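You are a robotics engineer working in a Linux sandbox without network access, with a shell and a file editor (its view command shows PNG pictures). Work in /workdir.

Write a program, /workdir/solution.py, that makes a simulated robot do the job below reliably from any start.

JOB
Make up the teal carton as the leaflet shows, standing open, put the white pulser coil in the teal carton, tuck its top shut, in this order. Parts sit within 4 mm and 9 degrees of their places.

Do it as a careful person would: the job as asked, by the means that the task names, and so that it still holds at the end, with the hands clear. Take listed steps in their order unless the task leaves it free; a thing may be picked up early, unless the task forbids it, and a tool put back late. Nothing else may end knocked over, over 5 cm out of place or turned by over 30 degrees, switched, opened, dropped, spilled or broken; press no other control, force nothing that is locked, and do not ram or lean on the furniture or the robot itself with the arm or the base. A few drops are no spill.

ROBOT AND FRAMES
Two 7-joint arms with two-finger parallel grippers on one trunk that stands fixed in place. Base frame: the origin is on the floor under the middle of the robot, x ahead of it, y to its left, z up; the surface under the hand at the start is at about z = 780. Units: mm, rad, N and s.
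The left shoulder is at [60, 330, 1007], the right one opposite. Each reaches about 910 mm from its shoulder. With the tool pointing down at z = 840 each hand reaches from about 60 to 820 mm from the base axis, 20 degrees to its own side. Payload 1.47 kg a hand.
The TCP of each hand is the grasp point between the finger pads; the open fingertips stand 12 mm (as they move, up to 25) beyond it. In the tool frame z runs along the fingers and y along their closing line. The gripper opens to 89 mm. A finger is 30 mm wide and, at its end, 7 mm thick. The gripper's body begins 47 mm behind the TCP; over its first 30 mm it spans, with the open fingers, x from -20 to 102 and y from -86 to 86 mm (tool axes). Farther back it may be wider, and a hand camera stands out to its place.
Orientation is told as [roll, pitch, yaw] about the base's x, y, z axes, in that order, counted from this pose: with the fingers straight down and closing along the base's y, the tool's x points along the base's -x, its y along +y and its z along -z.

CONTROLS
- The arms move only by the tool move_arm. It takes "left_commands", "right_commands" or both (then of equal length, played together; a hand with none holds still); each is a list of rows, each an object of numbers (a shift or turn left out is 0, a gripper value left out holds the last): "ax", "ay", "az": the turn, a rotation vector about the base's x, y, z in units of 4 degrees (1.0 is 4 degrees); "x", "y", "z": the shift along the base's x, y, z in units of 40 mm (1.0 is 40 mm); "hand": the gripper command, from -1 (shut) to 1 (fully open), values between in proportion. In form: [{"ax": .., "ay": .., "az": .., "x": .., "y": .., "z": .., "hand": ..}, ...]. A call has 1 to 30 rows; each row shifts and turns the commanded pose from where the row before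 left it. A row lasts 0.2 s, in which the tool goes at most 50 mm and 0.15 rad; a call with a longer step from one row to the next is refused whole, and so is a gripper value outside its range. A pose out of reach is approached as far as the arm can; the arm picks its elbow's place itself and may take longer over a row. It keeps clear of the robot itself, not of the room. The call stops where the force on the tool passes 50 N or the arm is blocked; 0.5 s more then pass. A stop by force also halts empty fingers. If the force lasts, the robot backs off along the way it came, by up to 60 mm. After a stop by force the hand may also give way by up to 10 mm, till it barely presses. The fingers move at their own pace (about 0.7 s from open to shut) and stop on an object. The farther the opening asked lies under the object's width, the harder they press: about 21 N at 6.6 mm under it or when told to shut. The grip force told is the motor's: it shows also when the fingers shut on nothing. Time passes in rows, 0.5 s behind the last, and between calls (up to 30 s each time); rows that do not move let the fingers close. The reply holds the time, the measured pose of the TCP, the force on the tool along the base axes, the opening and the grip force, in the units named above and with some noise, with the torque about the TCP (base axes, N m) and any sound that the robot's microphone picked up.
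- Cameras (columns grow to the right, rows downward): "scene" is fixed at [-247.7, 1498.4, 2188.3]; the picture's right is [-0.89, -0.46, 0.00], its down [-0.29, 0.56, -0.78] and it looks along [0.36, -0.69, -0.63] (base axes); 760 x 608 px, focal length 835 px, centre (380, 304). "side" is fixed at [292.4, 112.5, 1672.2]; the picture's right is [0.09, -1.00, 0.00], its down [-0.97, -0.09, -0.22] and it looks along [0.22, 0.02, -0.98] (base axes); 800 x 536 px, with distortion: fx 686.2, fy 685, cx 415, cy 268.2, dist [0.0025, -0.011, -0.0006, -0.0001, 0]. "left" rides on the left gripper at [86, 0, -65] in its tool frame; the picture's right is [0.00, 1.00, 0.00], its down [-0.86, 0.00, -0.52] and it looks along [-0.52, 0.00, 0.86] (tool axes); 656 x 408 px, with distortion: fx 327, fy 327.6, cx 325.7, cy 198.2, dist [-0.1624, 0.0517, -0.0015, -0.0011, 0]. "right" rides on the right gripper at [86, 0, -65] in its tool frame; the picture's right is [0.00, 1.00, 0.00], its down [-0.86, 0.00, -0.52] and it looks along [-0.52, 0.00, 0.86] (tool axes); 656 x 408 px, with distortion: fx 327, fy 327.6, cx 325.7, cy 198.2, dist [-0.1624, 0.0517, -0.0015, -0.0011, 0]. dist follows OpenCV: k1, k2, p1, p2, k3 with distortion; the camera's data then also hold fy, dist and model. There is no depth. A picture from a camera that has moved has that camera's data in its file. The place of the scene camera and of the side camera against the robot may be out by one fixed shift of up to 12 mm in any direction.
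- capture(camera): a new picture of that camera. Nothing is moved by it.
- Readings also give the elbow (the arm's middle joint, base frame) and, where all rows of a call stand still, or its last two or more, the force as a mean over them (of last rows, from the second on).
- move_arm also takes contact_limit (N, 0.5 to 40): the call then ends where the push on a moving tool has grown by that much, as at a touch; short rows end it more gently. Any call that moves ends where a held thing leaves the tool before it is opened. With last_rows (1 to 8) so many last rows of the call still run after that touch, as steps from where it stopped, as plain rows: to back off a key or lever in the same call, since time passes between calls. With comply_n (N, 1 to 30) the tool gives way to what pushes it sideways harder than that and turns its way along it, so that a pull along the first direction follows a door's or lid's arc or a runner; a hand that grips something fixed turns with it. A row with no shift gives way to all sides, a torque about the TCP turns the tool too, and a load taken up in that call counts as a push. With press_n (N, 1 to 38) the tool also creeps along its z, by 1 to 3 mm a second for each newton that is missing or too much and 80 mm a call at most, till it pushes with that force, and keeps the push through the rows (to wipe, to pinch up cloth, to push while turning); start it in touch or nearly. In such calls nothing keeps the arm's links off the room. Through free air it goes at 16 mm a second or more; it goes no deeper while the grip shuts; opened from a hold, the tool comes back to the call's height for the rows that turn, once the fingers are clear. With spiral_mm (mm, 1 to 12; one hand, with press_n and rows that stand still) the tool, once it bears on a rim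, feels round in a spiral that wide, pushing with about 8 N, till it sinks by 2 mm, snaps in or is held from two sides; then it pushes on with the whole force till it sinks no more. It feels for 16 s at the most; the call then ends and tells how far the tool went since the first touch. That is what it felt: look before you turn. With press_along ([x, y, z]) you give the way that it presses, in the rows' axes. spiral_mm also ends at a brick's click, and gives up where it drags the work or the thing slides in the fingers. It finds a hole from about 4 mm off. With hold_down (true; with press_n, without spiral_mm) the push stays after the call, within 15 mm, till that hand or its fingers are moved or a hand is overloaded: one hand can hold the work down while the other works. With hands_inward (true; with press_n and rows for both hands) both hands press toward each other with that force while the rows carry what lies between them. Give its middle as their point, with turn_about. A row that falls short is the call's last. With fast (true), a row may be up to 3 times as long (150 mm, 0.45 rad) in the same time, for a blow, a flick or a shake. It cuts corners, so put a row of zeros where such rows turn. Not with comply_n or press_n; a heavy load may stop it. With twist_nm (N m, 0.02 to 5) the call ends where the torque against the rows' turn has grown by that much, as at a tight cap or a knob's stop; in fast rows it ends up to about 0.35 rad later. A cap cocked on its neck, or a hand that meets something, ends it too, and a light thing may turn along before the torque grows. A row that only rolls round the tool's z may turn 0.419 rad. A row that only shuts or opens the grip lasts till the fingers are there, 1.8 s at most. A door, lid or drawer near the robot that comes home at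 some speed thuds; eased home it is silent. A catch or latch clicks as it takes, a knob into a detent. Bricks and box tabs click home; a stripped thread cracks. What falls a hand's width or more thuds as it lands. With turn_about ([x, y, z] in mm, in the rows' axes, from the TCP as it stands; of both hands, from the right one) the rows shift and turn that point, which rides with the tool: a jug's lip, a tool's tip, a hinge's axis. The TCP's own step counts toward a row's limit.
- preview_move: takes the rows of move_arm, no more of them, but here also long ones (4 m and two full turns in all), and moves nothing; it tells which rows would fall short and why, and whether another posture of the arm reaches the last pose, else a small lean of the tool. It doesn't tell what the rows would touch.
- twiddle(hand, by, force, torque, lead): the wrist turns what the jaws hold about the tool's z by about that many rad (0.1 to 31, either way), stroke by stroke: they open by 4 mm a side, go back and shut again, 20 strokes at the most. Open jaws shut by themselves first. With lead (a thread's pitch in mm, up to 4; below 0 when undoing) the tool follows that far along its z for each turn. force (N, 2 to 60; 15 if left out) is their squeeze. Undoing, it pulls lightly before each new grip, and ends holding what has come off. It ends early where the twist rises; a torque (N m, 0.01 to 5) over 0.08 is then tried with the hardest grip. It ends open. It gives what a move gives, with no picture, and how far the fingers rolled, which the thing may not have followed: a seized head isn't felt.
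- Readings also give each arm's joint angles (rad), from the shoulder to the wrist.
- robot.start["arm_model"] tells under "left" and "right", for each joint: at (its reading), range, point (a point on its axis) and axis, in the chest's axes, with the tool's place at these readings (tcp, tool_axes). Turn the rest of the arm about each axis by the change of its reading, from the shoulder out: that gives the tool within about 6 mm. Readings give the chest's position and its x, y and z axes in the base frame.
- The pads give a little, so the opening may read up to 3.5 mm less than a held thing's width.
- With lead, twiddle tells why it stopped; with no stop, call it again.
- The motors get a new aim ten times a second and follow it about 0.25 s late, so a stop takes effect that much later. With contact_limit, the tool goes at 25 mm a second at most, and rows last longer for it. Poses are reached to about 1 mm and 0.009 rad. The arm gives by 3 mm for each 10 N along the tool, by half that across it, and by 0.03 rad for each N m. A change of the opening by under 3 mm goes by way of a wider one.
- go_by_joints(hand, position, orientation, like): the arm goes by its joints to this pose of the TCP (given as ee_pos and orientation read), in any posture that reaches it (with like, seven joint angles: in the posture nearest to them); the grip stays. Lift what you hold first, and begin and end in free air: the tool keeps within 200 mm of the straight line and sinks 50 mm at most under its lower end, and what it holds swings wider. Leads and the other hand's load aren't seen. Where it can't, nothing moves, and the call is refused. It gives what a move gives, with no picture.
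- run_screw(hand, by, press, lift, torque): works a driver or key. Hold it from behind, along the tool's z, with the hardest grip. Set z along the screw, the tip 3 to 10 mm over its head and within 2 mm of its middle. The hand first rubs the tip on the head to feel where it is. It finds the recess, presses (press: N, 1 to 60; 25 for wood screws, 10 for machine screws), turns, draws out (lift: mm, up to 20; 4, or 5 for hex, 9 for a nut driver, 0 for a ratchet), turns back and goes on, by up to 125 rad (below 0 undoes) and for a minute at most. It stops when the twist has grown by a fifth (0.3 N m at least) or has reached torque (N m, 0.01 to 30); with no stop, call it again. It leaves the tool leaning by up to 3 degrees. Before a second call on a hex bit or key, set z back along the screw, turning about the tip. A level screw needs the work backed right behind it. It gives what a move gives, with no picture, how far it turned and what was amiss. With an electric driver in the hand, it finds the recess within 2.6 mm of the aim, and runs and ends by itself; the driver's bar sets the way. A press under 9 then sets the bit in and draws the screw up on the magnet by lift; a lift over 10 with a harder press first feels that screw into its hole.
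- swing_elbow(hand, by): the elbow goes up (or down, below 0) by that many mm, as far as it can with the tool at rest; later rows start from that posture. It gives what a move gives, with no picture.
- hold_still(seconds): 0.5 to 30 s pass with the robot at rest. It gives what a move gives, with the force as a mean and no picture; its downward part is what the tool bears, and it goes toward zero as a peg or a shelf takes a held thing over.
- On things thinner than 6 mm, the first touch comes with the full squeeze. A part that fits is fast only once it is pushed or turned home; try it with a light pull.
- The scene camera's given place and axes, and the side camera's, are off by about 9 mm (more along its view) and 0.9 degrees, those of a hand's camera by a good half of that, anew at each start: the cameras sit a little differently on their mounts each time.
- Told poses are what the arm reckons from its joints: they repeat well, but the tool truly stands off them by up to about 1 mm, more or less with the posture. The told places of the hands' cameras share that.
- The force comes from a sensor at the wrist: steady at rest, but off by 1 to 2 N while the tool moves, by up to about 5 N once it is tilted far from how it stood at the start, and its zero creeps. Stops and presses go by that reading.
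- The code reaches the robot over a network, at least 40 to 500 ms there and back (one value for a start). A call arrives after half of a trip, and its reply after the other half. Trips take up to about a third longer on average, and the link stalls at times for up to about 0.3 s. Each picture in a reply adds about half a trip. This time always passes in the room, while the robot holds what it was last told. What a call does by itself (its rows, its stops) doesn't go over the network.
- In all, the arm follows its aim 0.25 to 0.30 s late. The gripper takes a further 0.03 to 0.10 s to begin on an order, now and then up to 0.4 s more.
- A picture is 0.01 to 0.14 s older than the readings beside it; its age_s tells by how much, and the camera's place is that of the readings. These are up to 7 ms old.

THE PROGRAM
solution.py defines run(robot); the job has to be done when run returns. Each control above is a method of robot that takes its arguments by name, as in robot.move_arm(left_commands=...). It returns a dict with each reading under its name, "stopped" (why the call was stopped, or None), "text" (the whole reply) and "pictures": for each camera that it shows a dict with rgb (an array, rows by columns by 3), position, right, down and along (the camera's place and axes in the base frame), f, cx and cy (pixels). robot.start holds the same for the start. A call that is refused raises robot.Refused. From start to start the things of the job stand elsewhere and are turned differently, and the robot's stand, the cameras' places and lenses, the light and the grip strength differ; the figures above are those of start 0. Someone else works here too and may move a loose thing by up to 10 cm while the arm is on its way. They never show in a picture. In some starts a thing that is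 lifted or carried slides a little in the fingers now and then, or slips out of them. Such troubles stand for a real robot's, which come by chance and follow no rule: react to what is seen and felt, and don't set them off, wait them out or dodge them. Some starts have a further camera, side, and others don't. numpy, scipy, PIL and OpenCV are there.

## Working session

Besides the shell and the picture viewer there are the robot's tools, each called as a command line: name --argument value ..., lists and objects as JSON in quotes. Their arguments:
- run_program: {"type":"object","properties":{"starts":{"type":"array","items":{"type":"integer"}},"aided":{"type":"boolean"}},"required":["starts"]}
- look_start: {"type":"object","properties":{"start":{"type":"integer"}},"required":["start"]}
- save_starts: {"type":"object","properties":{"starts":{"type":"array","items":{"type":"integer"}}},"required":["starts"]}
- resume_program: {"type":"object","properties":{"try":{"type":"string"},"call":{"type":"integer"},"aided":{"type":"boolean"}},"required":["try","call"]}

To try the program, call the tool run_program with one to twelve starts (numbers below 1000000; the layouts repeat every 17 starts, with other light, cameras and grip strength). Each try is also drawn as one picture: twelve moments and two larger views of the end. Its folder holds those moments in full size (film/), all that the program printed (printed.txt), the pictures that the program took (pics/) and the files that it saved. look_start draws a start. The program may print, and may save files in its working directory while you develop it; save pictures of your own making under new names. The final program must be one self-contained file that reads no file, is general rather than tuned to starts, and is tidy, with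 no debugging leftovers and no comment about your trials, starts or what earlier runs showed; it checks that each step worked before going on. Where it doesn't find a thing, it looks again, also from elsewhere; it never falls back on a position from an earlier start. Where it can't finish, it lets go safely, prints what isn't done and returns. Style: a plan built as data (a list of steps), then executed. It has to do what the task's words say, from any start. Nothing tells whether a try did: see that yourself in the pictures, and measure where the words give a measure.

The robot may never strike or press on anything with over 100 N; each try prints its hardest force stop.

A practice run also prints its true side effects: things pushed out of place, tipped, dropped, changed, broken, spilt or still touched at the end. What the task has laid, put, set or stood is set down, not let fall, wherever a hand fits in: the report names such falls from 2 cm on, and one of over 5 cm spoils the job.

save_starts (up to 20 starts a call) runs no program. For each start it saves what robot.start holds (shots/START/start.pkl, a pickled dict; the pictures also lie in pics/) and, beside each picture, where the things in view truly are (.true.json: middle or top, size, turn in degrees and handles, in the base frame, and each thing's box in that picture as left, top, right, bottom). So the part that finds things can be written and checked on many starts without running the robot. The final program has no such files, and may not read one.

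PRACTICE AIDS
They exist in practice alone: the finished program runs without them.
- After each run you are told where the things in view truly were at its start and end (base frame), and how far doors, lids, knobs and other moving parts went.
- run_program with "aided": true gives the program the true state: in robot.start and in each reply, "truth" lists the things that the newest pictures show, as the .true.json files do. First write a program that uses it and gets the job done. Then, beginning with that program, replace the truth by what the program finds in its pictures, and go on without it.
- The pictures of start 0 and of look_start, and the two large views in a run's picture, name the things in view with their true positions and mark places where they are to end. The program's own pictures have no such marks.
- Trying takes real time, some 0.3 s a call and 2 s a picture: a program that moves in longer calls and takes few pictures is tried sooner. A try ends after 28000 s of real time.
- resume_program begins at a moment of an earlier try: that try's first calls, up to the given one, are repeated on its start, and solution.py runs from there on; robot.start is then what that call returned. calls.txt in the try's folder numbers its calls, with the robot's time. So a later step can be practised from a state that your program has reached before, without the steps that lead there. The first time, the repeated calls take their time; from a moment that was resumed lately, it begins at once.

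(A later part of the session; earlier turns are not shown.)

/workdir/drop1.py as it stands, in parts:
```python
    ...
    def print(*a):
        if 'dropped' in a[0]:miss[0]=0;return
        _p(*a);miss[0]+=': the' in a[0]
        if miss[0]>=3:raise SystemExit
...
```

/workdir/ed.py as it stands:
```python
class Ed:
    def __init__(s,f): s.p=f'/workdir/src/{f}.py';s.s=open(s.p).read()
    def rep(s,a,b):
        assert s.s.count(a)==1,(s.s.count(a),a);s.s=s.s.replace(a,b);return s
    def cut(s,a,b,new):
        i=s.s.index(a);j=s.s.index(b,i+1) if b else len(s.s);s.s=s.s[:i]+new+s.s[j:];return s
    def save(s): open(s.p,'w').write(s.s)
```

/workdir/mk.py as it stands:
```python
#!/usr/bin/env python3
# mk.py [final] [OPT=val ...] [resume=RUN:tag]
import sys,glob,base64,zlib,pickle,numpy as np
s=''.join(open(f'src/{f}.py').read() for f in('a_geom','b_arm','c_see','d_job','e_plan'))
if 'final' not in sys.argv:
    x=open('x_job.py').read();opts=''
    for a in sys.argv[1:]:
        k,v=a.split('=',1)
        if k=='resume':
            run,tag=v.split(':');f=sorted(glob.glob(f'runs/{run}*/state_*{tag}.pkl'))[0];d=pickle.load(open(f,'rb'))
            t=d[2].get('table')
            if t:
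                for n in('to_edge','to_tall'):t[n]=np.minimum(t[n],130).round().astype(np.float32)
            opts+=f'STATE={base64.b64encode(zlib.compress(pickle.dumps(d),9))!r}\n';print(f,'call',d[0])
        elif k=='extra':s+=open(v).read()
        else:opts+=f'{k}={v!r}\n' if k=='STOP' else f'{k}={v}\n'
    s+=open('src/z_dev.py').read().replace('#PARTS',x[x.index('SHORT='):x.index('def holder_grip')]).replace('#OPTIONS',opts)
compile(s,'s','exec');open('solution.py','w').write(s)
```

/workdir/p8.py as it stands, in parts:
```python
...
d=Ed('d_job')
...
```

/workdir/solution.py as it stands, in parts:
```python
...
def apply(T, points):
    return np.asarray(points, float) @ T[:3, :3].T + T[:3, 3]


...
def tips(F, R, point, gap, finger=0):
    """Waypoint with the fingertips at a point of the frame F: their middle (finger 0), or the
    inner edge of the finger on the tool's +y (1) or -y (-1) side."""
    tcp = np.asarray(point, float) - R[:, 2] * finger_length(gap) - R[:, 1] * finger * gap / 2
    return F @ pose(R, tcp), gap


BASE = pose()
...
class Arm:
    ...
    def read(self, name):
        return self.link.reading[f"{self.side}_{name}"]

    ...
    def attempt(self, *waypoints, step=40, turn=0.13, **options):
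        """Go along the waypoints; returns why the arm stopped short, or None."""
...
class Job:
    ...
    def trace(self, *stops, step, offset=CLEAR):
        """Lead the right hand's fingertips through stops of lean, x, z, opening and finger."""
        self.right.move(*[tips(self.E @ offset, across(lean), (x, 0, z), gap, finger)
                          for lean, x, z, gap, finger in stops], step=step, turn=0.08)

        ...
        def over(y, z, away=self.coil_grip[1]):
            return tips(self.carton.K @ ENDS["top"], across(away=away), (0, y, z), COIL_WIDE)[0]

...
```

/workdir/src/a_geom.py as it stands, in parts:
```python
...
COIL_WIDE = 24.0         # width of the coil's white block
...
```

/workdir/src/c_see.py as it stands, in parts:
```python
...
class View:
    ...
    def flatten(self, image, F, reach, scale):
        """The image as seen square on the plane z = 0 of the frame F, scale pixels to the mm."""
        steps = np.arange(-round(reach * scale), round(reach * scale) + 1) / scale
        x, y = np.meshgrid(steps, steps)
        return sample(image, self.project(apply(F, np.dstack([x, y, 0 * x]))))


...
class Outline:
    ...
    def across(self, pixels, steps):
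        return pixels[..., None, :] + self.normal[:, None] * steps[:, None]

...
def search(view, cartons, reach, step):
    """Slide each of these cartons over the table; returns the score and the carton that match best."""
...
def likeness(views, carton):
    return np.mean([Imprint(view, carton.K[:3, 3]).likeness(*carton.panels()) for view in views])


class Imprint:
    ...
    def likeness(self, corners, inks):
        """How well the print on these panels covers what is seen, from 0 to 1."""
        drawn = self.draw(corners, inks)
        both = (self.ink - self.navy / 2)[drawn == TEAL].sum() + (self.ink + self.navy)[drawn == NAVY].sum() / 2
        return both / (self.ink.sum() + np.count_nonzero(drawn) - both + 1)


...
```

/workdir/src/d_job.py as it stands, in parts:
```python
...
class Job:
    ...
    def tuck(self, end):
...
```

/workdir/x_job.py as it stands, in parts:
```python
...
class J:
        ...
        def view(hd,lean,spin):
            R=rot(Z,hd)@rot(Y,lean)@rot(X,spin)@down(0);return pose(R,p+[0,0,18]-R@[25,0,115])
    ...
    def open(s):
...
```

View /workdir/runs/098_start59/film.png

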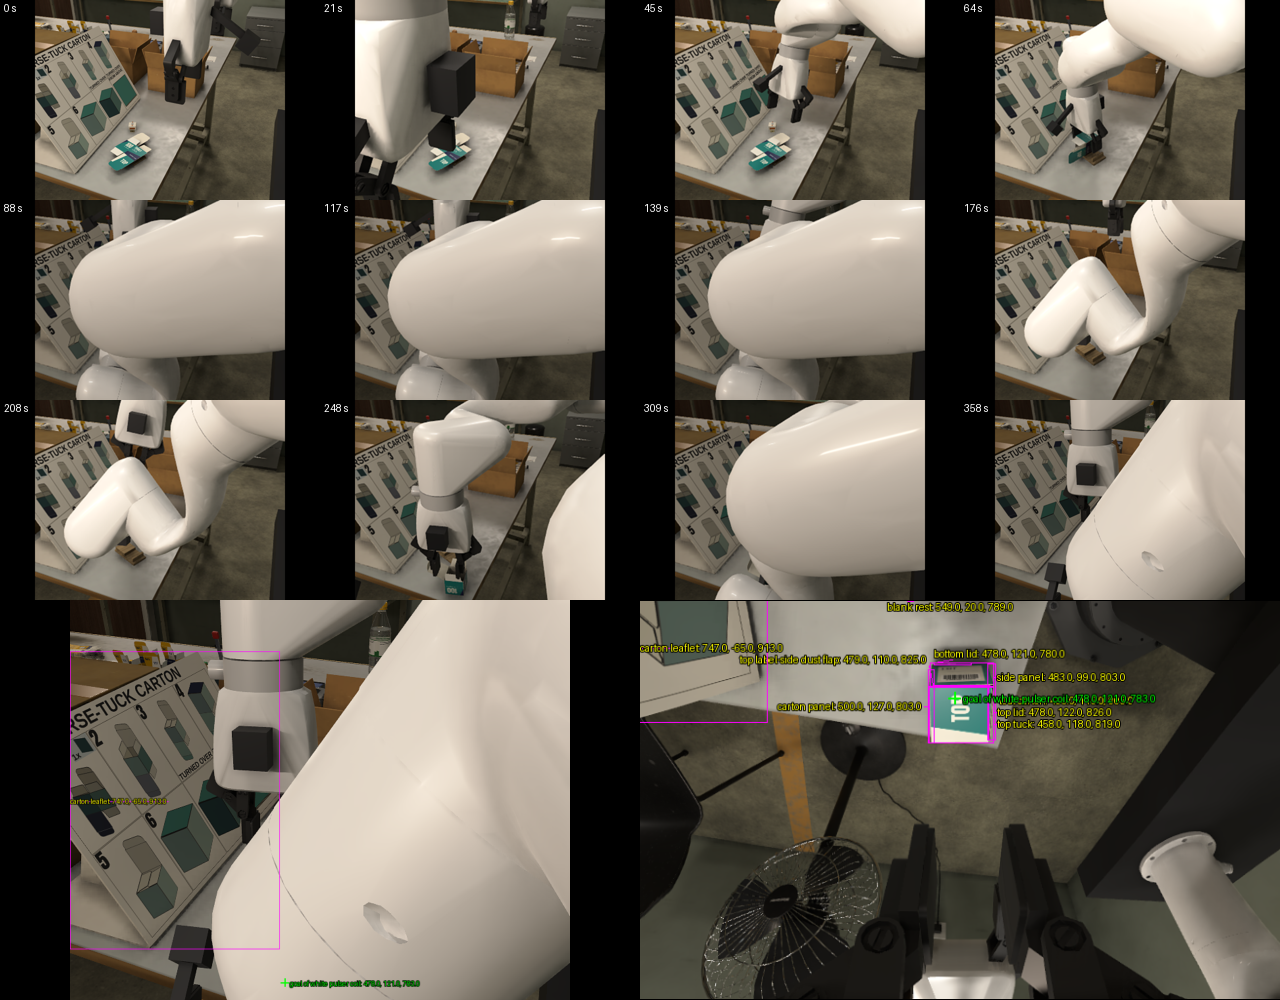

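```bash
cd /workdir && cat > /tmp/e.py <<'EOF'
from ed import Ed
import re
Ed('b_arm').rep('''    @property
    def force(self):
        return np.array(self.read("contact_force"))

''','').save()
e=Ed('c_see')
e.rep('''    merits = [likeness(views, found) + share / 2 - abs(found.corner - carton.corner) / 1000 for found, share in fits]
''','''    merits = [likeness(views, found) + share / 2 - abs(found.corner - carton.corner) / 1000
              for found, share in fits]
''').rep('''        self.seen, ink, navy = (view.flatten(image, self.F, self.REACH, self.SCALE) for image in (view.valid, ink, navy))
''','''        self.seen, ink, navy = (view.flatten(image, self.F, self.REACH, self.SCALE)
                                for image in (view.valid, ink, navy))
''').rep('''            guesses.append((sum(imprint.likeness(apply(K, corners), inks) for imprint in imprints), replace(shape, K=K)))
''','''            score = sum(imprint.likeness(apply(K, corners), inks) for imprint in imprints)
            guesses.append((score, replace(shape, K=K)))
''')
e.s=re.sub(r'\btrial\b','guess',e.s);e.save()
Ed('d_job').rep('''        self.trace(*[(lean, x + out, z, arm.opening, 1) for lean, out, z in ((11, 0, 5.8), (10, 0, 2.4), (2.5, 1, 2.4))],
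                   step=1.5)
''','''        path = ((11, x, 5.8), (10, x, 2.4), (2.5, x + 1, 2.4))
        self.trace(*[(*stop, arm.opening, 1) for stop in path], step=1.5)
''').rep('''            stopped = arm.attempt(tips(BASE, R, floor + height * Z, 40), step=12, contact_limit=4 if height < 20 else 40)
''','''            stopped = arm.attempt(tips(BASE, R, floor + height * Z, 40), step=12, contact_limit=limit)
''').rep('for height, slack in ((50, 8), (9, 2.5)):','for height, slack, limit in ((50, 8, 40), (9, 2.5, 4)):'
).rep('over(0.5, 16), over(0.5, -4.5)','over(0.5, 16), over(0, -4.5)').save()
EOF
PYTHONPATH=. python3 /tmp/e.py && grep -n "guess" src/c_see.py | head -20; ./mk.py final && awk 'length>116' solution.py; cp -r src src_105
```

```text
222:    def model(guess):
224:            calibrate[:] = guess[11:]
225:        return carton.changed(guess)
227:    def misses(guess):
228:        corners = model(guess).panels()[0]
278:        guesses = [replace(carton, K=about(K[:3, 3], Z, turn) @ K, corner=corner) for turn in (-16, -8, 0, 8, 16)]
280:        fits.append(fit(views, search(views[0], guesses, 30, 3)[1], doubt))
328:    imprints, guesses, shut = [Imprint(view, place) for view in views], [], carton.bottom[0] > 80
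338:            guesses.append((score, replace(shape, K=K)))
339:    fits = [fit(views, guess, (6, 6, 6, 8, 10, 8, 10 * (not shut), 8, 8, 8, 8), reach=10)[0]
340:            for _, guess in sorted(guesses, key=lambda guess: -guess[0])[:10]]
347:    def evidence(guess):
348:        outline = Outline(view, guess)
351:        return (outline.contrast(outline.pixels(guess.panels()[0]), 2.5) - 0.35) * len(outline.panel)
```

run_program --starts '[60,61,62,63,64,65]'

```text
start 60: the program ran to its end; ended at 395 s after 218 calls; force stops 0; side effects: none; picture: runs/105_start60/film.png
truly, at the start (base frame, mm): white pulser coil middle [530.0, 56.0, 790.0], turned 94.0 degrees; teal carton top [571.0, 212.0, 819.0], turned 171.0 degrees; back box flap middle [565.0, -194.0, 915.0], turned to -18.0 degrees (shut 90.0, open -18.0); left box flap middle [456.0, -280.0, 912.0], turned to -18.0 degrees (shut 90.0, open -18.0); sealed carton middle [495.0, -233.0, 850.0], turned 0.0 degrees; top tuck middle [542.0, 311.0, 802.0], turned to 0.0 degrees (shut 90.0, open 0.0); top lid middle [538.0, 283.0, 802.0], turned to 0.0 degrees (shut 90.0, open 0.0); sealed carton middle [542.0, -233.0, 850.0], turned 0.0 degrees; sealed carton middle [495.0, -280.0, 850.0], turned 0.0 degrees; top far-side dust flap middle [578.0, 265.0, 800.0], turned to 0.0 degrees (shut 90.0, open 0.0); carton panel middle [531.0, 239.0, 802.0], turned to 6.0 degrees (shut 0.0, open 90.0); side panel middle [531.0, 239.0, 799.0], turned to 6.0 degrees (shut 0.0, open 90.0); sealed carton middle [588.0, -233.0, 850.0], turned 0.0 degrees; sealed carton middle [542.0, -280.0, 850.0], turned 0.0 degrees; carton panel middle [574.0, 233.0, 800.0], turned to 6.0 degrees (shut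 0.0, open 90.0); bottom label-side dust flap middle [524.0, 208.0, 799.0], turned to -0.0 degrees (shut 90.0, open 0.0)
truly, at the end (base frame, mm): teal carton middle [459.0, 124.0, 803.0], turned -67.0 degrees; white pulser coil middle [480.0, 132.0, 792.0], turned 114.0 degrees; teal carton top [479.0, 132.0, 783.0], turned -67.0 degrees; top far-side dust flap middle [476.0, 143.0, 825.0], turned to 89.3 degrees (shut 90.0, open 0.0); top lid middle [479.0, 132.0, 826.0], turned to 90.0 degrees (shut 90.0, open 0.0); carton panel middle [471.0, 153.0, 803.0], turned to 90.0 degrees (shut 0.0, open 90.0); top tuck middle [461.0, 125.0, 819.0], turned to 103.5 degrees (shut 90.0, open 0.0); carton panel middle [500.0, 141.0, 803.0], turned to 90.0 degrees (shut 0.0, open 90.0); side panel middle [488.0, 112.0, 803.0], turned to 90.0 degrees (shut 0.0, open 90.0); blank rest middle [556.0, 235.0, 789.0], turned -99.0 degrees; bottom far-side dust flap middle [474.0, 142.0, 781.0], turned to 89.3 degrees (shut 90.0, open 0.0); bottom tuck middle [498.0, 140.0, 787.0], turned to 102.0 degrees (shut 90.0, open 0.0); bottom lid middle [479.0, 133.0, 780.0], turned to 90.0 degrees (shut 90.0, open 0.0); bottom label-side dust flap middle [485.0, 123.0, 781.0], turned to 89.4 degrees (shut 90.0, open 0.0); carton leaflet middle [744.0, 62.0, 913.0], turned -92.0 degrees; back box flap middle [565.0, -194.0, 915.0], turned to -18.0 degrees (shut 90.0, open -18.0)
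truly, parts that move: back box flap turns from 90 (shut) to -18 (open) degrees: -18 at the start, -18 to -18 on the way, -18 at the end; left box flap turns from 90 (shut) to -18 (open) degrees: -18 at the start, -18 to -18 on the way, -18 at the end; top tuck turns from 90 (shut) to 0 (open) degrees: 0 at the start, 0 to 103.5 on the way, 103.5 at the end; top lid turns from 90 (shut) to 0 (open) degrees: 0 at the start, -95 to 90 on the way, 90 at the end; top far-side dust flap turns from 90 (shut) to 0 (open) degrees: 0 at the start, 0 to 97.2 on the way, 89.3 at the end; carton panel turns from 0 (shut) to 90 (open) degrees: 6 at the start, 6 to 6 on the way, 6 at the end; side panel turns from 0 (shut) to 90 (open) degrees: 6 at the start, 6 to 90.3 on the way, 90 at the end; carton panel turns from 0 (shut) to 90 (open) degrees: 6 at the start, 6 to 6 on the way, 6 at the end
The coil is in the carton, and the carton is shut.

start 61: the program ran to its end; ended at 473 s after 293 calls; force stops 0; side effects: none; picture: runs/105_start61/film.png
truly, at the start (base frame, mm): white pulser coil middle [540.0, 52.0, 790.0], turned 23.0 degrees; teal carton top [554.0, 163.0, 819.0], turned 170.0 degrees; top tuck middle [527.0, 262.0, 802.0], turned to 0.0 degrees (shut 90.0, open 0.0); top lid middle [522.0, 235.0, 802.0], turned to 0.0 degrees (shut 90.0, open 0.0); carton panel middle [514.0, 191.0, 802.0], turned to 6.0 degrees (shut 0.0, open 90.0); side panel middle [514.0, 191.0, 799.0], turned to 6.0 degrees (shut 0.0, open 90.0); top far-side dust flap middle [562.0, 215.0, 800.0], turned to 0.0 degrees (shut 90.0, open 0.0); bottom label-side dust flap middle [507.0, 160.0, 799.0], turned to -0.0 degrees (shut 90.0, open 0.0); carton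 panel middle [558.0, 183.0, 800.0], turned to 6.0 degrees (shut 0.0, open 90.0); blank rest middle [539.0, 187.0, 789.0], turned -100.0 degrees; bottom far-side dust flap middle [553.0, 151.0, 799.0], turned to 0.0 degrees (shut 90.0, open 0.0); back box flap middle [565.0, -244.0, 915.0], turned to -18.0 degrees (shut 90.0, open -18.0); bottom lid middle [549.0, 140.0, 796.0], turned to -0.0 degrees (shut 90.0, open 0.0); bottom tuck middle [544.0, 112.0, 796.0], turned to -0.0 degrees (shut 90.0, open 0.0); left box flap middle [456.0, -330.0, 912.0], turned to -18.0 degrees (shut 90.0, open -18.0); sealed carton middle [495.0, -283.0, 850.0], turned 0.0 degrees
truly, at the end (base frame, mm): teal carton middle [451.0, -64.0, 803.0], turned -75.0 degrees; white pulser coil middle [474.0, -60.0, 792.0], turned -78.0 degrees; teal carton top [473.0, -58.0, 783.0], turned -75.0 degrees; top far-side dust flap middle [471.0, -48.0, 825.0], turned to 89.3 degrees (shut 90.0, open 0.0); top lid middle [473.0, -59.0, 826.0], turned to 90.0 degrees (shut 90.0, open 0.0); carton panel middle [467.0, -37.0, 803.0], turned to 88.6 degrees (shut 0.0, open 90.0); top tuck middle [454.0, -64.0, 819.0], turned to 102.0 degrees (shut 90.0, open 0.0); carton panel middle [494.0, -53.0, 803.0], turned to 88.6 degrees (shut 0.0, open 90.0); side panel middle [479.0, -80.0, 803.0], turned to 88.6 degrees (shut 0.0, open 90.0); bottom far-side dust flap middle [468.0, -48.0, 781.0], turned to 89.3 degrees (shut 90.0, open 0.0); blank rest middle [539.0, 187.0, 789.0], turned -100.0 degrees; bottom tuck middle [492.0, -53.0, 787.0], turned to 99.0 degrees (shut 90.0, open 0.0); bottom lid middle [473.0, -58.0, 780.0], turned to 90.0 degrees (shut 90.0, open 0.0); bottom label-side dust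 flap middle [477.0, -69.0, 781.0], turned to 89.4 degrees (shut 90.0, open 0.0); back box flap middle [565.0, -244.0, 915.0], turned to -18.0 degrees (shut 90.0, open -18.0); sealed carton middle [495.0, -283.0, 850.0], turned 0.0 degrees
truly, parts that move: top tuck turns from 90 (shut) to 0 (open) degrees: 0 at the start, 0 to 102 on the way, 102 at the end; top lid turns from 90 (shut) to 0 (open) degrees: 0 at the start, -95 to 90 on the way, 90 at the end; carton panel turns from 0 (shut) to 90 (open) degrees: 6 at the start, 6 to 6 on the way, 6 at the end; side panel turns from 0 (shut) to 90 (open) degrees: 6 at the start, 6 to 133 on the way, 88.6 at the end; top far-side dust flap turns from 90 (shut) to 0 (open) degrees: 0 at the start, 0 to 100 on the way, 89.3 at the end; bottom label-side dust flap turns from 90 (shut) to 0 (open) degrees: -0 at the start, -0 to 91 on the way, 89.4 at the end; carton panel turns from 0 (shut) to 90 (open) degrees: 6 at the start, 6 to 6 on the way, 6 at the end; bottom far-side dust flap turns from 90 (shut) to 0 (open) degrees: 0 at the start, 0 to 91.6 on the way, 89.3 at the end
stand the carton: the left hand has lost its load
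The coil is in the carton, and the carton is shut.

start 62: the program ran to its end; ended at 391 s after 214 calls; force stops 0; side effects: none; picture: runs/105_start62/film.png
truly, at the start (base frame, mm): white pulser coil middle [555.0, 56.0, 790.0], turned -36.0 degrees; teal carton top [545.0, 194.0, 819.0], turned 148.0 degrees; back box flap middle [565.0, -194.0, 915.0], turned to -18.0 degrees (shut 90.0, open -18.0); top lid middle [542.0, 273.0, 802.0], turned to 0.0 degrees (shut 90.0, open 0.0); top tuck middle [556.0, 296.0, 802.0], turned to 0.0 degrees (shut 90.0, open 0.0); carton panel middle [519.0, 235.0, 802.0], turned to 6.0 degrees (shut 0.0, open 90.0); left box flap middle [456.0, -280.0, 912.0], turned to -18.0 degrees (shut 90.0, open -18.0); side panel middle [518.0, 235.0, 799.0], turned to 6.0 degrees (shut 0.0, open 90.0); sealed carton middle [495.0, -233.0, 850.0], turned 0.0 degrees; bottom label-side dust flap middle [500.0, 208.0, 799.0], turned to -0.0 degrees (shut 90.0, open 0.0); sealed carton middle [542.0, -233.0, 850.0], turned 0.0 degrees; bottom tuck middle [518.0, 150.0, 796.0], turned to -0.0 degrees (shut 90.0, open 0.0); top far-side dust flap middle [572.0, 240.0, 800.0], turned to 0.0 degrees (shut 90.0, open 0.0); carton panel middle [556.0, 212.0, 800.0], turned to 6.0 degrees (shut 0.0, open 90.0); sealed carton middle [588.0, -233.0, 850.0], turned 0.0 degrees; blank rest middle [540.0, 222.0, 789.0], turned -122.0 degrees
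truly, at the end (base frame, mm): teal carton middle [454.0, 93.0, 803.0], turned -69.0 degrees; white pulser coil middle [476.0, 102.0, 792.0], turned -65.0 degrees; teal carton top [474.0, 101.0, 783.0], turned -69.0 degrees; top far-side dust flap middle [472.0, 113.0, 825.0], turned to 89.3 degrees (shut 90.0, open 0.0); carton panel middle [466.0, 122.0, 803.0], turned to 92.0 degrees (shut 0.0, open 90.0); top lid middle [474.0, 102.0, 826.0], turned to 90.0 degrees (shut 90.0, open 0.0); top label-side dust flap middle [477.0, 91.0, 825.0], turned to 91.2 degrees (shut 90.0, open 0.0); blank rest middle [540.0, 222.0, 789.0], turned -122.0 degrees; top tuck middle [455.0, 95.0, 819.0], turned to 100.5 degrees (shut 90.0, open 0.0); carton panel middle [495.0, 111.0, 803.0], turned to 92.0 degrees (shut 0.0, open 90.0); bottom far-side dust flap middle [469.0, 112.0, 781.0], turned to 89.3 degrees (shut 90.0, open 0.0); side panel middle [482.0, 81.0, 803.0], turned to 92.0 degrees (shut 0.0, open 90.0); bottom tuck middle [493.0, 108.0, 787.0], turned to 101.3 degrees (shut 90.0, open 0.0); bottom lid middle [475.0, 101.0, 780.0], turned to 90.0 degrees (shut 90.0, open 0.0); bottom label-side dust flap middle [479.0, 92.0, 781.0], turned to 89.4 degrees (shut 90.0, open 0.0); carton leaflet middle [738.0, 54.0, 913.0], turned -88.0 degrees
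truly, parts that move: back box flap turns from 90 (shut) to -18 (open) degrees: -18 at the start, -18 to -18 on the way, -18 at the end; top lid turns from 90 (shut) to 0 (open) degrees: 0 at the start, -91.1 to 90 on the way, 90 at the end; top tuck turns from 90 (shut) to 0 (open) degrees: 0 at the start, 0 to 100.6 on the way, 100.5 at the end; carton panel turns from 0 (shut) to 90 (open) degrees: 6 at the start, 6 to 6 on the way, 6 at the end; left box flap turns from 90 (shut) to -18 (open) degrees: -18 at the start, -18 to -18 on the way, -18 at the end; side panel turns from 0 (shut) to 90 (open) degrees: 6 at the start, 6 to 134.6 on the way, 92 at the end; bottom label-side dust flap turns from 90 (shut) to 0 (open) degrees: -0 at the start, -0 to 91.1 on the way, 89.4 at the end; bottom tuck turns from 90 (shut) to 0 (open) degrees: -0 at the start, -0 to 101.3 on the way, 101.3 at the end
The coil is in the carton, and the carton is shut.

start 63: the program ran to its end; ended at 366 s after 222 calls; force stops 0; side effects: none; picture: runs/105_start63/film.png
truly, at the start (base frame, mm): white pulser coil middle [489.0, -49.0, 790.0], turned 49.0 degrees; teal carton top [577.0, 66.0, 819.0], turned -156.0 degrees; back box flap middle [565.0, -344.0, 915.0], turned to -18.0 degrees (shut 90.0, open -18.0); left box flap middle [456.0, -430.0, 912.0], turned to -18.0 degrees (shut 90.0, open -18.0); top tuck middle [499.0, 132.0, 802.0], turned to 0.0 degrees (shut 90.0, open 0.0); sealed carton middle [495.0, -383.0, 850.0], turned 0.0 degrees; top lid middle [511.0, 107.0, 802.0], turned to 0.0 degrees (shut 90.0, open 0.0); top far-side dust flap middle [555.0, 113.0, 800.0], turned to 0.0 degrees (shut 90.0, open 0.0); sealed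 carton middle [588.0, -383.0, 850.0], turned 0.0 degrees; sealed carton middle [495.0, -430.0, 850.0], turned 0.0 degrees; carton panel middle [529.0, 66.0, 802.0], turned to 6.0 degrees (shut 0.0, open 90.0); side panel middle [529.0, 66.0, 799.0], turned to 6.0 degrees (shut 0.0, open 90.0); sealed carton middle [542.0, -430.0, 850.0], turned 0.0 degrees; carton panel middle [569.0, 85.0, 800.0], turned to 6.0 degrees (shut 0.0, open 90.0); bottom label-side dust flap middle [541.0, 36.0, 799.0], turned to -0.0 degrees (shut 90.0, open 0.0); blank rest middle [552.0, 77.0, 789.0], turned -66.0 degrees
truly, at the end (base frame, mm): teal carton middle [533.0, -132.0, 803.0], turned -101.0 degrees; white pulser coil middle [556.0, -136.0, 792.0], turned -97.0 degrees; teal carton top [555.0, -137.0, 783.0], turned -101.0 degrees; blank rest middle [552.0, 76.0, 789.0], turned -66.0 degrees; top far-side dust flap middle [559.0, -125.0, 825.0], turned to 89.3 degrees (shut 90.0, open 0.0); carton panel middle [559.0, -114.0, 803.0], turned to 92.0 degrees (shut 0.0, open 90.0); top lid middle [555.0, -135.0, 826.0], turned to 90.0 degrees (shut 90.0, open 0.0); top label-side dust flap middle [551.0, -147.0, 824.0], turned to 94.8 degrees (shut 90.0, open 0.0); top tuck middle [535.0, -131.0, 819.0], turned to 95.1 degrees (shut 90.0, open 0.0); carton leaflet middle [742.0, -74.0, 913.0], turned -91.0 degrees; carton panel middle [577.0, -140.0, 803.0], turned to 92.0 degrees (shut 0.0, open 90.0); bottom far-side dust flap middle [556.0, -125.0, 781.0], turned to 89.3 degrees (shut 90.0, open 0.0); side panel middle [551.0, -158.0, 803.0], turned to 92.0 degrees (shut 0.0, open 90.0); bottom tuck middle [574.0, -141.0, 787.0], turned to 102.8 degrees (shut 90.0, open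 0.0); bottom lid middle [555.0, -137.0, 780.0], turned to 90.0 degrees (shut 90.0, open 0.0); bottom label-side dust flap middle [554.0, -147.0, 781.0], turned to 89.5 degrees (shut 90.0, open 0.0)
truly, parts that move: back box flap turns from 90 (shut) to -18 (open) degrees: -18 at the start, -18 to -18 on the way, -18 at the end; left box flap turns from 90 (shut) to -18 (open) degrees: -18 at the start, -18 to -18 on the way, -18 at the end; top tuck turns from 90 (shut) to 0 (open) degrees: 0 at the start, 0 to 102.2 on the way, 95.1 at the end; top lid turns from 90 (shut) to 0 (open) degrees: 0 at the start, -95 to 90 on the way, 90 at the end; top far-side dust flap turns from 90 (shut) to 0 (open) degrees: 0 at the start, 0 to 100 on the way, 89.3 at the end; carton panel turns from 0 (shut) to 90 (open) degrees: 6 at the start, 6 to 6 on the way, 6 at the end; side panel turns from 0 (shut) to 90 (open) degrees: 6 at the start, 6 to 131.2 on the way, 92 at the end; carton panel turns from 0 (shut) to 90 (open) degrees: 6 at the start, 6 to 6 on the way, 6 at the end
The coil is in the carton, and the carton is shut.

start 64: the program ran to its end; ended at 332 s after 214 calls; force stops 0; side effects: none; picture: runs/105_start64/film.png
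truly, at the start (base frame, mm): white pulser coil middle [581.0, 37.0, 790.0], turned -74.0 degrees; teal carton top [557.0, 170.0, 819.0], turned 151.0 degrees; back box flap middle [565.0, -244.0, 915.0], turned to -18.0 degrees (shut 90.0, open -18.0); top tuck middle [563.0, 272.0, 802.0], turned to 0.0 degrees (shut 90.0, open 0.0); top lid middle [549.0, 248.0, 802.0], turned to 0.0 degrees (shut 90.0, open 0.0); carton panel middle [528.0, 209.0, 802.0], turned to 6.0 degrees (shut 0.0, open 90.0); side panel middle [528.0, 209.0, 799.0], turned to 6.0 degrees (shut 0.0, open 90.0); left box flap middle [456.0, -330.0, 912.0], turned to -18.0 degrees (shut 90.0, open -18.0); bottom label-side dust flap middle [511.0, 181.0, 799.0], turned to -0.0 degrees (shut 90.0, open 0.0); sealed carton middle [495.0, -283.0, 850.0], turned 0.0 degrees; top far-side dust flap middle [581.0, 217.0, 800.0], turned to 0.0 degrees (shut 90.0, open 0.0); sealed carton middle [542.0, -283.0, 850.0], turned 0.0 degrees; carton panel middle [567.0, 188.0, 800.0], turned to 6.0 degrees (shut 0.0, open 90.0); blank rest middle [550.0, 197.0, 789.0], turned -119.0 degrees; sealed carton middle [588.0, -283.0, 850.0], turned 0.0 degrees; bottom far-side dust flap middle [552.0, 159.0, 799.0], turned to 0.0 degrees (shut 90.0, open 0.0)
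truly, at the end (base frame, mm): teal carton middle [498.0, -52.0, 803.0], turned -77.0 degrees; white pulser coil middle [522.0, -46.0, 792.0], turned 98.0 degrees; teal carton top [520.0, -47.0, 783.0], turned -77.0 degrees; top far-side dust flap middle [519.0, -35.0, 825.0], turned to 89.3 degrees (shut 90.0, open 0.0); carton panel middle [515.0, -25.0, 803.0], turned to 91.1 degrees (shut 0.0, open 90.0); top lid middle [520.0, -46.0, 826.0], turned to 90.0 degrees (shut 90.0, open 0.0); top label-side dust flap middle [521.0, -58.0, 824.0], turned to 93.5 degrees (shut 90.0, open 0.0); blank rest middle [550.0, 197.0, 789.0], turned -119.0 degrees; top tuck middle [500.0, -51.0, 819.0], turned to 102.1 degrees (shut 90.0, open 0.0); carton panel middle [542.0, -41.0, 803.0], turned to 91.1 degrees (shut 0.0, open 90.0); side panel middle [525.0, -68.0, 803.0], turned to 91.1 degrees (shut 0.0, open 90.0); bottom far-side dust flap middle [516.0, -36.0, 781.0], turned to 89.3 degrees (shut 90.0, open 0.0); bottom tuck middle [539.0, -42.0, 787.0], turned to 100.9 degrees (shut 90.0, open 0.0); bottom lid middle [520.0, -47.0, 780.0], turned to 90.0 degrees (shut 90.0, open 0.0); back box flap middle [565.0, -244.0, 915.0], turned to -18.0 degrees (shut 90.0, open -18.0); bottom label-side dust flap middle [523.0, -57.0, 781.0], turned to 89.4 degrees (shut 90.0, open 0.0)
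truly, parts that move: back box flap turns from 90 (shut) to -18 (open) degrees: -18 at the start, -18 to -18 on the way, -18 at the end; top tuck turns from 90 (shut) to 0 (open) degrees: 0 at the start, 0 to 102.1 on the way, 102.1 at the end; top lid turns from 90 (shut) to 0 (open) degrees: 0 at the start, -87.6 to 90 on the way, 90 at the end; carton panel turns from 0 (shut) to 90 (open) degrees: 6 at the start, 6 to 6 on the way, 6 at the end; side panel turns from 0 (shut) to 90 (open) degrees: 6 at the start, 6 to 132.5 on the way, 91.1 at the end; left box flap turns from 90 (shut) to -18 (open) degrees: -18 at the start, -18 to -18 on the way, -18 at the end; bottom label-side dust flap turns from 90 (shut) to 0 (open) degrees: -0 at the start, -0 to 91 on the way, 89.4 at the end; top far-side dust flap turns from 90 (shut) to 0 (open) degrees: 0 at the start, 0 to 95.5 on the way, 89.3 at the end
The coil is in the carton, and the carton is shut.

start 65: the program ran to its end; ended at 348 s after 226 calls; force stops 0; side effects: none; picture: runs/105_start65/film.png
truly, at the start (base frame, mm): white pulser coil middle [573.0, -77.0, 790.0], turned 130.0 degrees; teal carton top [600.0, 33.0, 819.0], turned -166.0 degrees; back box flap middle [565.0, -344.0, 915.0], turned to -18.0 degrees (shut 90.0, open -18.0); left box flap middle [456.0, -430.0, 912.0], turned to -18.0 degrees (shut 90.0, open -18.0); sealed carton middle [495.0, -383.0, 850.0], turned 0.0 degrees; sealed carton middle [542.0, -383.0, 850.0], turned 0.0 degrees; top tuck middle [536.0, 113.0, 802.0], turned to 0.0 degrees (shut 90.0, open 0.0); top lid middle [542.0, 86.0, 802.0], turned to 0.0 degrees (shut 90.0, open 0.0); sealed carton middle [495.0, -430.0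, 850.0], turned 0.0 degrees; sealed carton middle [588.0, -383.0, 850.0], turned 0.0 degrees; carton panel middle [553.0, 43.0, 802.0], turned to 6.0 degrees (shut 0.0, open 90.0); sealed carton middle [542.0, -430.0, 850.0], turned 0.0 degrees; bottom label-side dust flap middle [559.0, 11.0, 799.0], turned to -0.0 degrees (shut 90.0, open 0.0); top far-side dust flap middle [587.0, 84.0, 800.0], turned to 0.0 degrees (shut 90.0, open 0.0); sealed carton middle [635.0, -383.0, 850.0], turned 0.0 degrees; sealed carton middle [588.0, -430.0, 850.0], turned 0.0 degrees
truly, at the end (base frame, mm): teal carton middle [466.0, -39.0, 803.0], turned -75.0 degrees; white pulser coil middle [489.0, -36.0, 792.0], turned 111.0 degrees; teal carton top [487.0, -33.0, 783.0], turned -75.0 degrees; top far-side dust flap middle [485.0, -23.0, 825.0], turned to 89.3 degrees (shut 90.0, open 0.0); carton panel middle [481.0, -12.0, 803.0], turned to 88.8 degrees (shut 0.0, open 90.0); top lid middle [487.0, -34.0, 826.0], turned to 90.0 degrees (shut 90.0, open 0.0); top tuck middle [468.0, -40.0, 819.0], turned to 98.6 degrees (shut 90.0, open 0.0); carton panel middle [509.0, -28.0, 803.0], turned to 88.8 degrees (shut 0.0, open 90.0); bottom far-side dust flap middle [483.0, -23.0, 781.0], turned to 89.3 degrees (shut 90.0, open 0.0); side panel middle [493.0, -55.0, 803.0], turned to 88.8 degrees (shut 0.0, open 90.0); blank rest middle [578.0, 48.0, 789.0], turned -76.0 degrees; bottom tuck middle [506.0, -28.0, 787.0], turned to 103.8 degrees (shut 90.0, open 0.0); bottom lid middle [487.0, -33.0, 780.0], turned to 90.0 degrees (shut 90.0, open 0.0); bottom label-side dust flap middle [492.0, -44.0, 781.0], turned to 89.4 degrees (shut 90.0, open 0.0); carton leaflet middle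 [744.0, -58.0, 913.0], turned -92.0 degrees; back box flap middle [565.0, -344.0, 915.0], turned to -18.0 degrees (shut 90.0, open -18.0)
truly, parts that move: back box flap turns from 90 (shut) to -18 (open) degrees: -18 at the start, -18 to -18 on the way, -18 at the end; left box flap turns from 90 (shut) to -18 (open) degrees: -18 at the start, -18 to -18 on the way, -18 at the end; top tuck turns from 90 (shut) to 0 (open) degrees: 0 at the start, 0 to 98.6 on the way, 98.6 at the end; top lid turns from 90 (shut) to 0 (open) degrees: 0 at the start, -93.5 to 90 on the way, 90 at the end; carton panel turns from 0 (shut) to 90 (open) degrees: 6 at the start, 6 to 6 on the way, 6 at the end; bottom label-side dust flap turns from 90 (shut) to 0 (open) degrees: -0 at the start, -0 to 89.4 on the way, 89.4 at the end; top far-side dust flap turns from 90 (shut) to 0 (open) degrees: 0 at the start, 0 to 97.9 on the way, 89.3 at the end; bottom tuck turns from 90 (shut) to 0 (open) degrees: -0 at the start, -0 to 103.8 on the way, 103.8 at the end
The coil is in the carton, and the carton is shut.
```

```bash
cd /workdir && ls runs/105_start63/pics | tail -24; tail -22 runs/105_start63/calls.txt | cut -c1-220; cat t27.py | head -30
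```

```text
225_left.json
225_left.png
227_right.json
227_right.png
236_right.json
236_right.png
238_right.json
238_right.png
240_right.json
240_right.png
242_right.json
242_right.png
244_right.json
244_right.png
246_right.json
246_right.png
251_left.json
251_left.png
253_right.json
253_right.png
257_left.json
257_left.png
259_right.json
259_right.png
201 340.9 s capture
202 342.6 s move_arm
203 342.9 s capture
204 344.6 s move_arm
205 344.8 s capture
206 346.0 s move_arm
207 346.2 s capture
208 347.9 s move_arm
209 348.2 s capture
210 350.6 s move_arm
211 352.3 s move_arm
212 353.9 s move_arm
213 354.1 s capture
214 355.6 s move_arm
215 355.9 s capture
216 357.4 s move_arm
217 360.6 s move_arm
218 362.7 s move_arm
219 362.9 s capture
220 364.5 s move_arm
221 364.8 s capture
222 366.3 s move_arm
from vt import *
ims=[];half=int(os.environ.get('H',150));sc=float(os.environ.get('S',1.5))
for a in sys.argv[1:]:
    run,ns=a.split(':')
    for n in ns.split(','):
        d=pickle.load(open(glob.glob(f'runs/{run}*/d_{int(n):04d}_*.pkl')[0],'rb'));v=V(d);T=trueC(d['truth']) or C(d)
        m=np.clip(v.project(T.K[:3,3]+(0,0,15)).round().astype(int),0,np.array(v.size)-1);im=cv2.copyMakeBorder(u8(v.rgb),half,half,half,half,0)
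        ims.append(label(cv2.resize(im[m[1]:m[1]+2*half,m[0]:m[0]+2*half],None,fx=sc,fy=sc,interpolation=cv2.INTER_CUBIC),f'{run[-2:]}:{n}'))
show(ims,min(len(ims),int(os.environ.get('C',3))))
```

```bash
cd /workdir && python3 - <<'EOF'
import cv2,numpy as np
ims=[]
for n in (236,238,242,244,246,253):
    im=cv2.imread(f'runs/105_start63/pics/{n}_right.png');ims.append(cv2.resize(im[150:400,200:470],None,fx=1.6,fy=1.6,interpolation=cv2.INTER_CUBIC))
cv2.imwrite('v/a.png',np.vstack([np.hstack(ims[:3]),np.hstack(ims[3:])]))
EOF
grep -l . runs/0[6-9]*/printed.txt | xargs grep -h -o "[0-9.]*/[0-9.]*\] lid[^>]*> [0-9./-]*" | awk -F'[]/ ]' '{print $2, $(NF-2), $NF}' | awk '{d=$2-$1; if (d<-0.6) print}' | head -20
```

```text
(no output)
```

View /workdir/v/a.png

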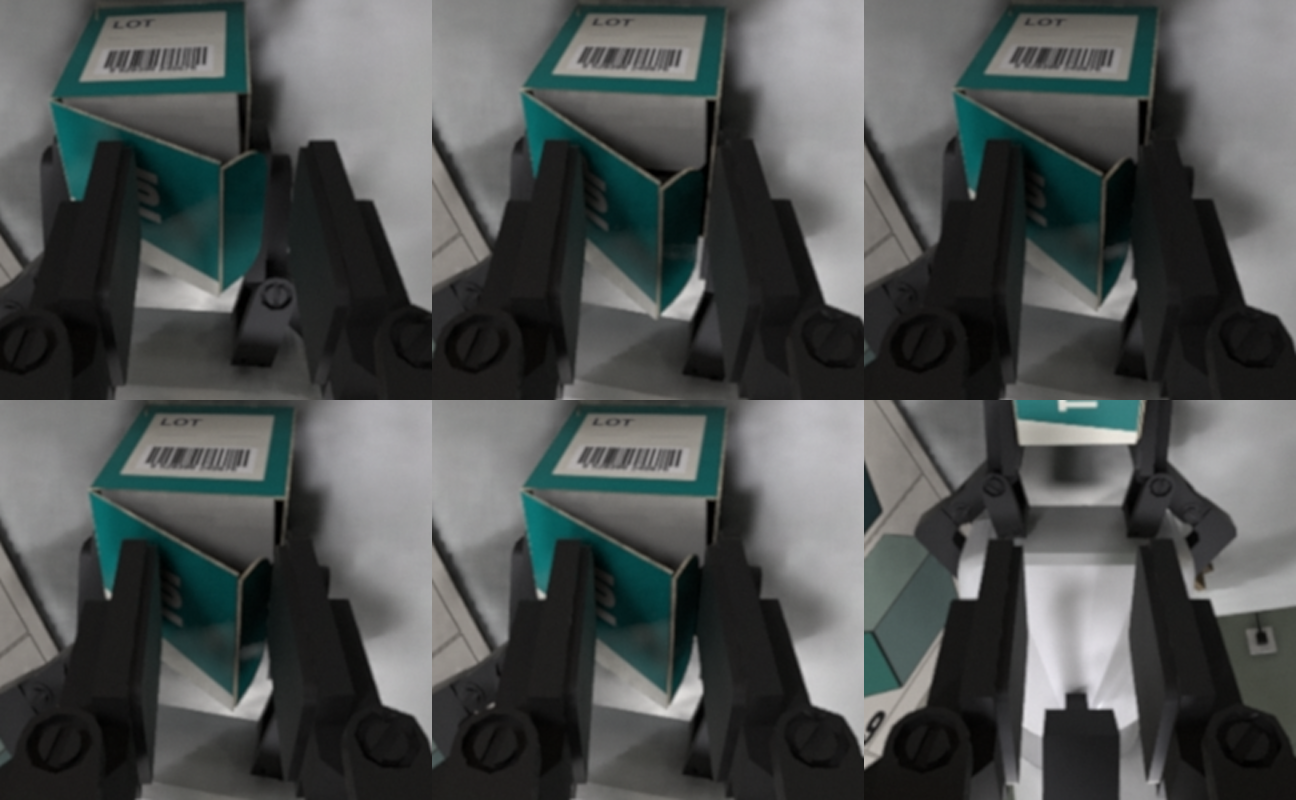

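```bash
cd /workdir && python3 - <<'EOF'
import re,glob
R=[]
for f in sorted(glob.glob('runs/0[6-9]*/printed.txt')):
    for l in open(f):
        m=re.search(r'(tuck[bt]):.* ([\d.]+)/([\d.]+)\] lid.*> ([\d.]+)/([\d.]+)/([\d.-]+)/([\d.-]+)',l)
        if m:R.append((f[5:16],m[1],*m.groups()[1:]))
print(len(R))
for r in R:
    if abs(float(r[3])-float(r[5]))>0.25:print(r)
EOF
```

```text
14
('078_start28', 'tuckb', '60.5', '97.3', '90.0', '97.9', '89.3', '90.2')
('095_start55', 'tuckb', '59.2', '100.0', '90.0', '100.4', '89.3', '93.2')
('096_start52', 'tuckt', '69.6', '101.1', '90.0', '100.8', '89.3', '100.0')
```

```bash
cd /workdir && cat > /tmp/e.py <<'EOF'
from ed import Ed
Ed('d_job').rep('across(away=away), (0, y, z), COIL_WIDE)[0]','across(away=away), (0.6, y, z), COIL_WIDE)[0]').save()
EOF
PYTHONPATH=. python3 /tmp/e.py; ./mk.py
```

```text
(no output)
```

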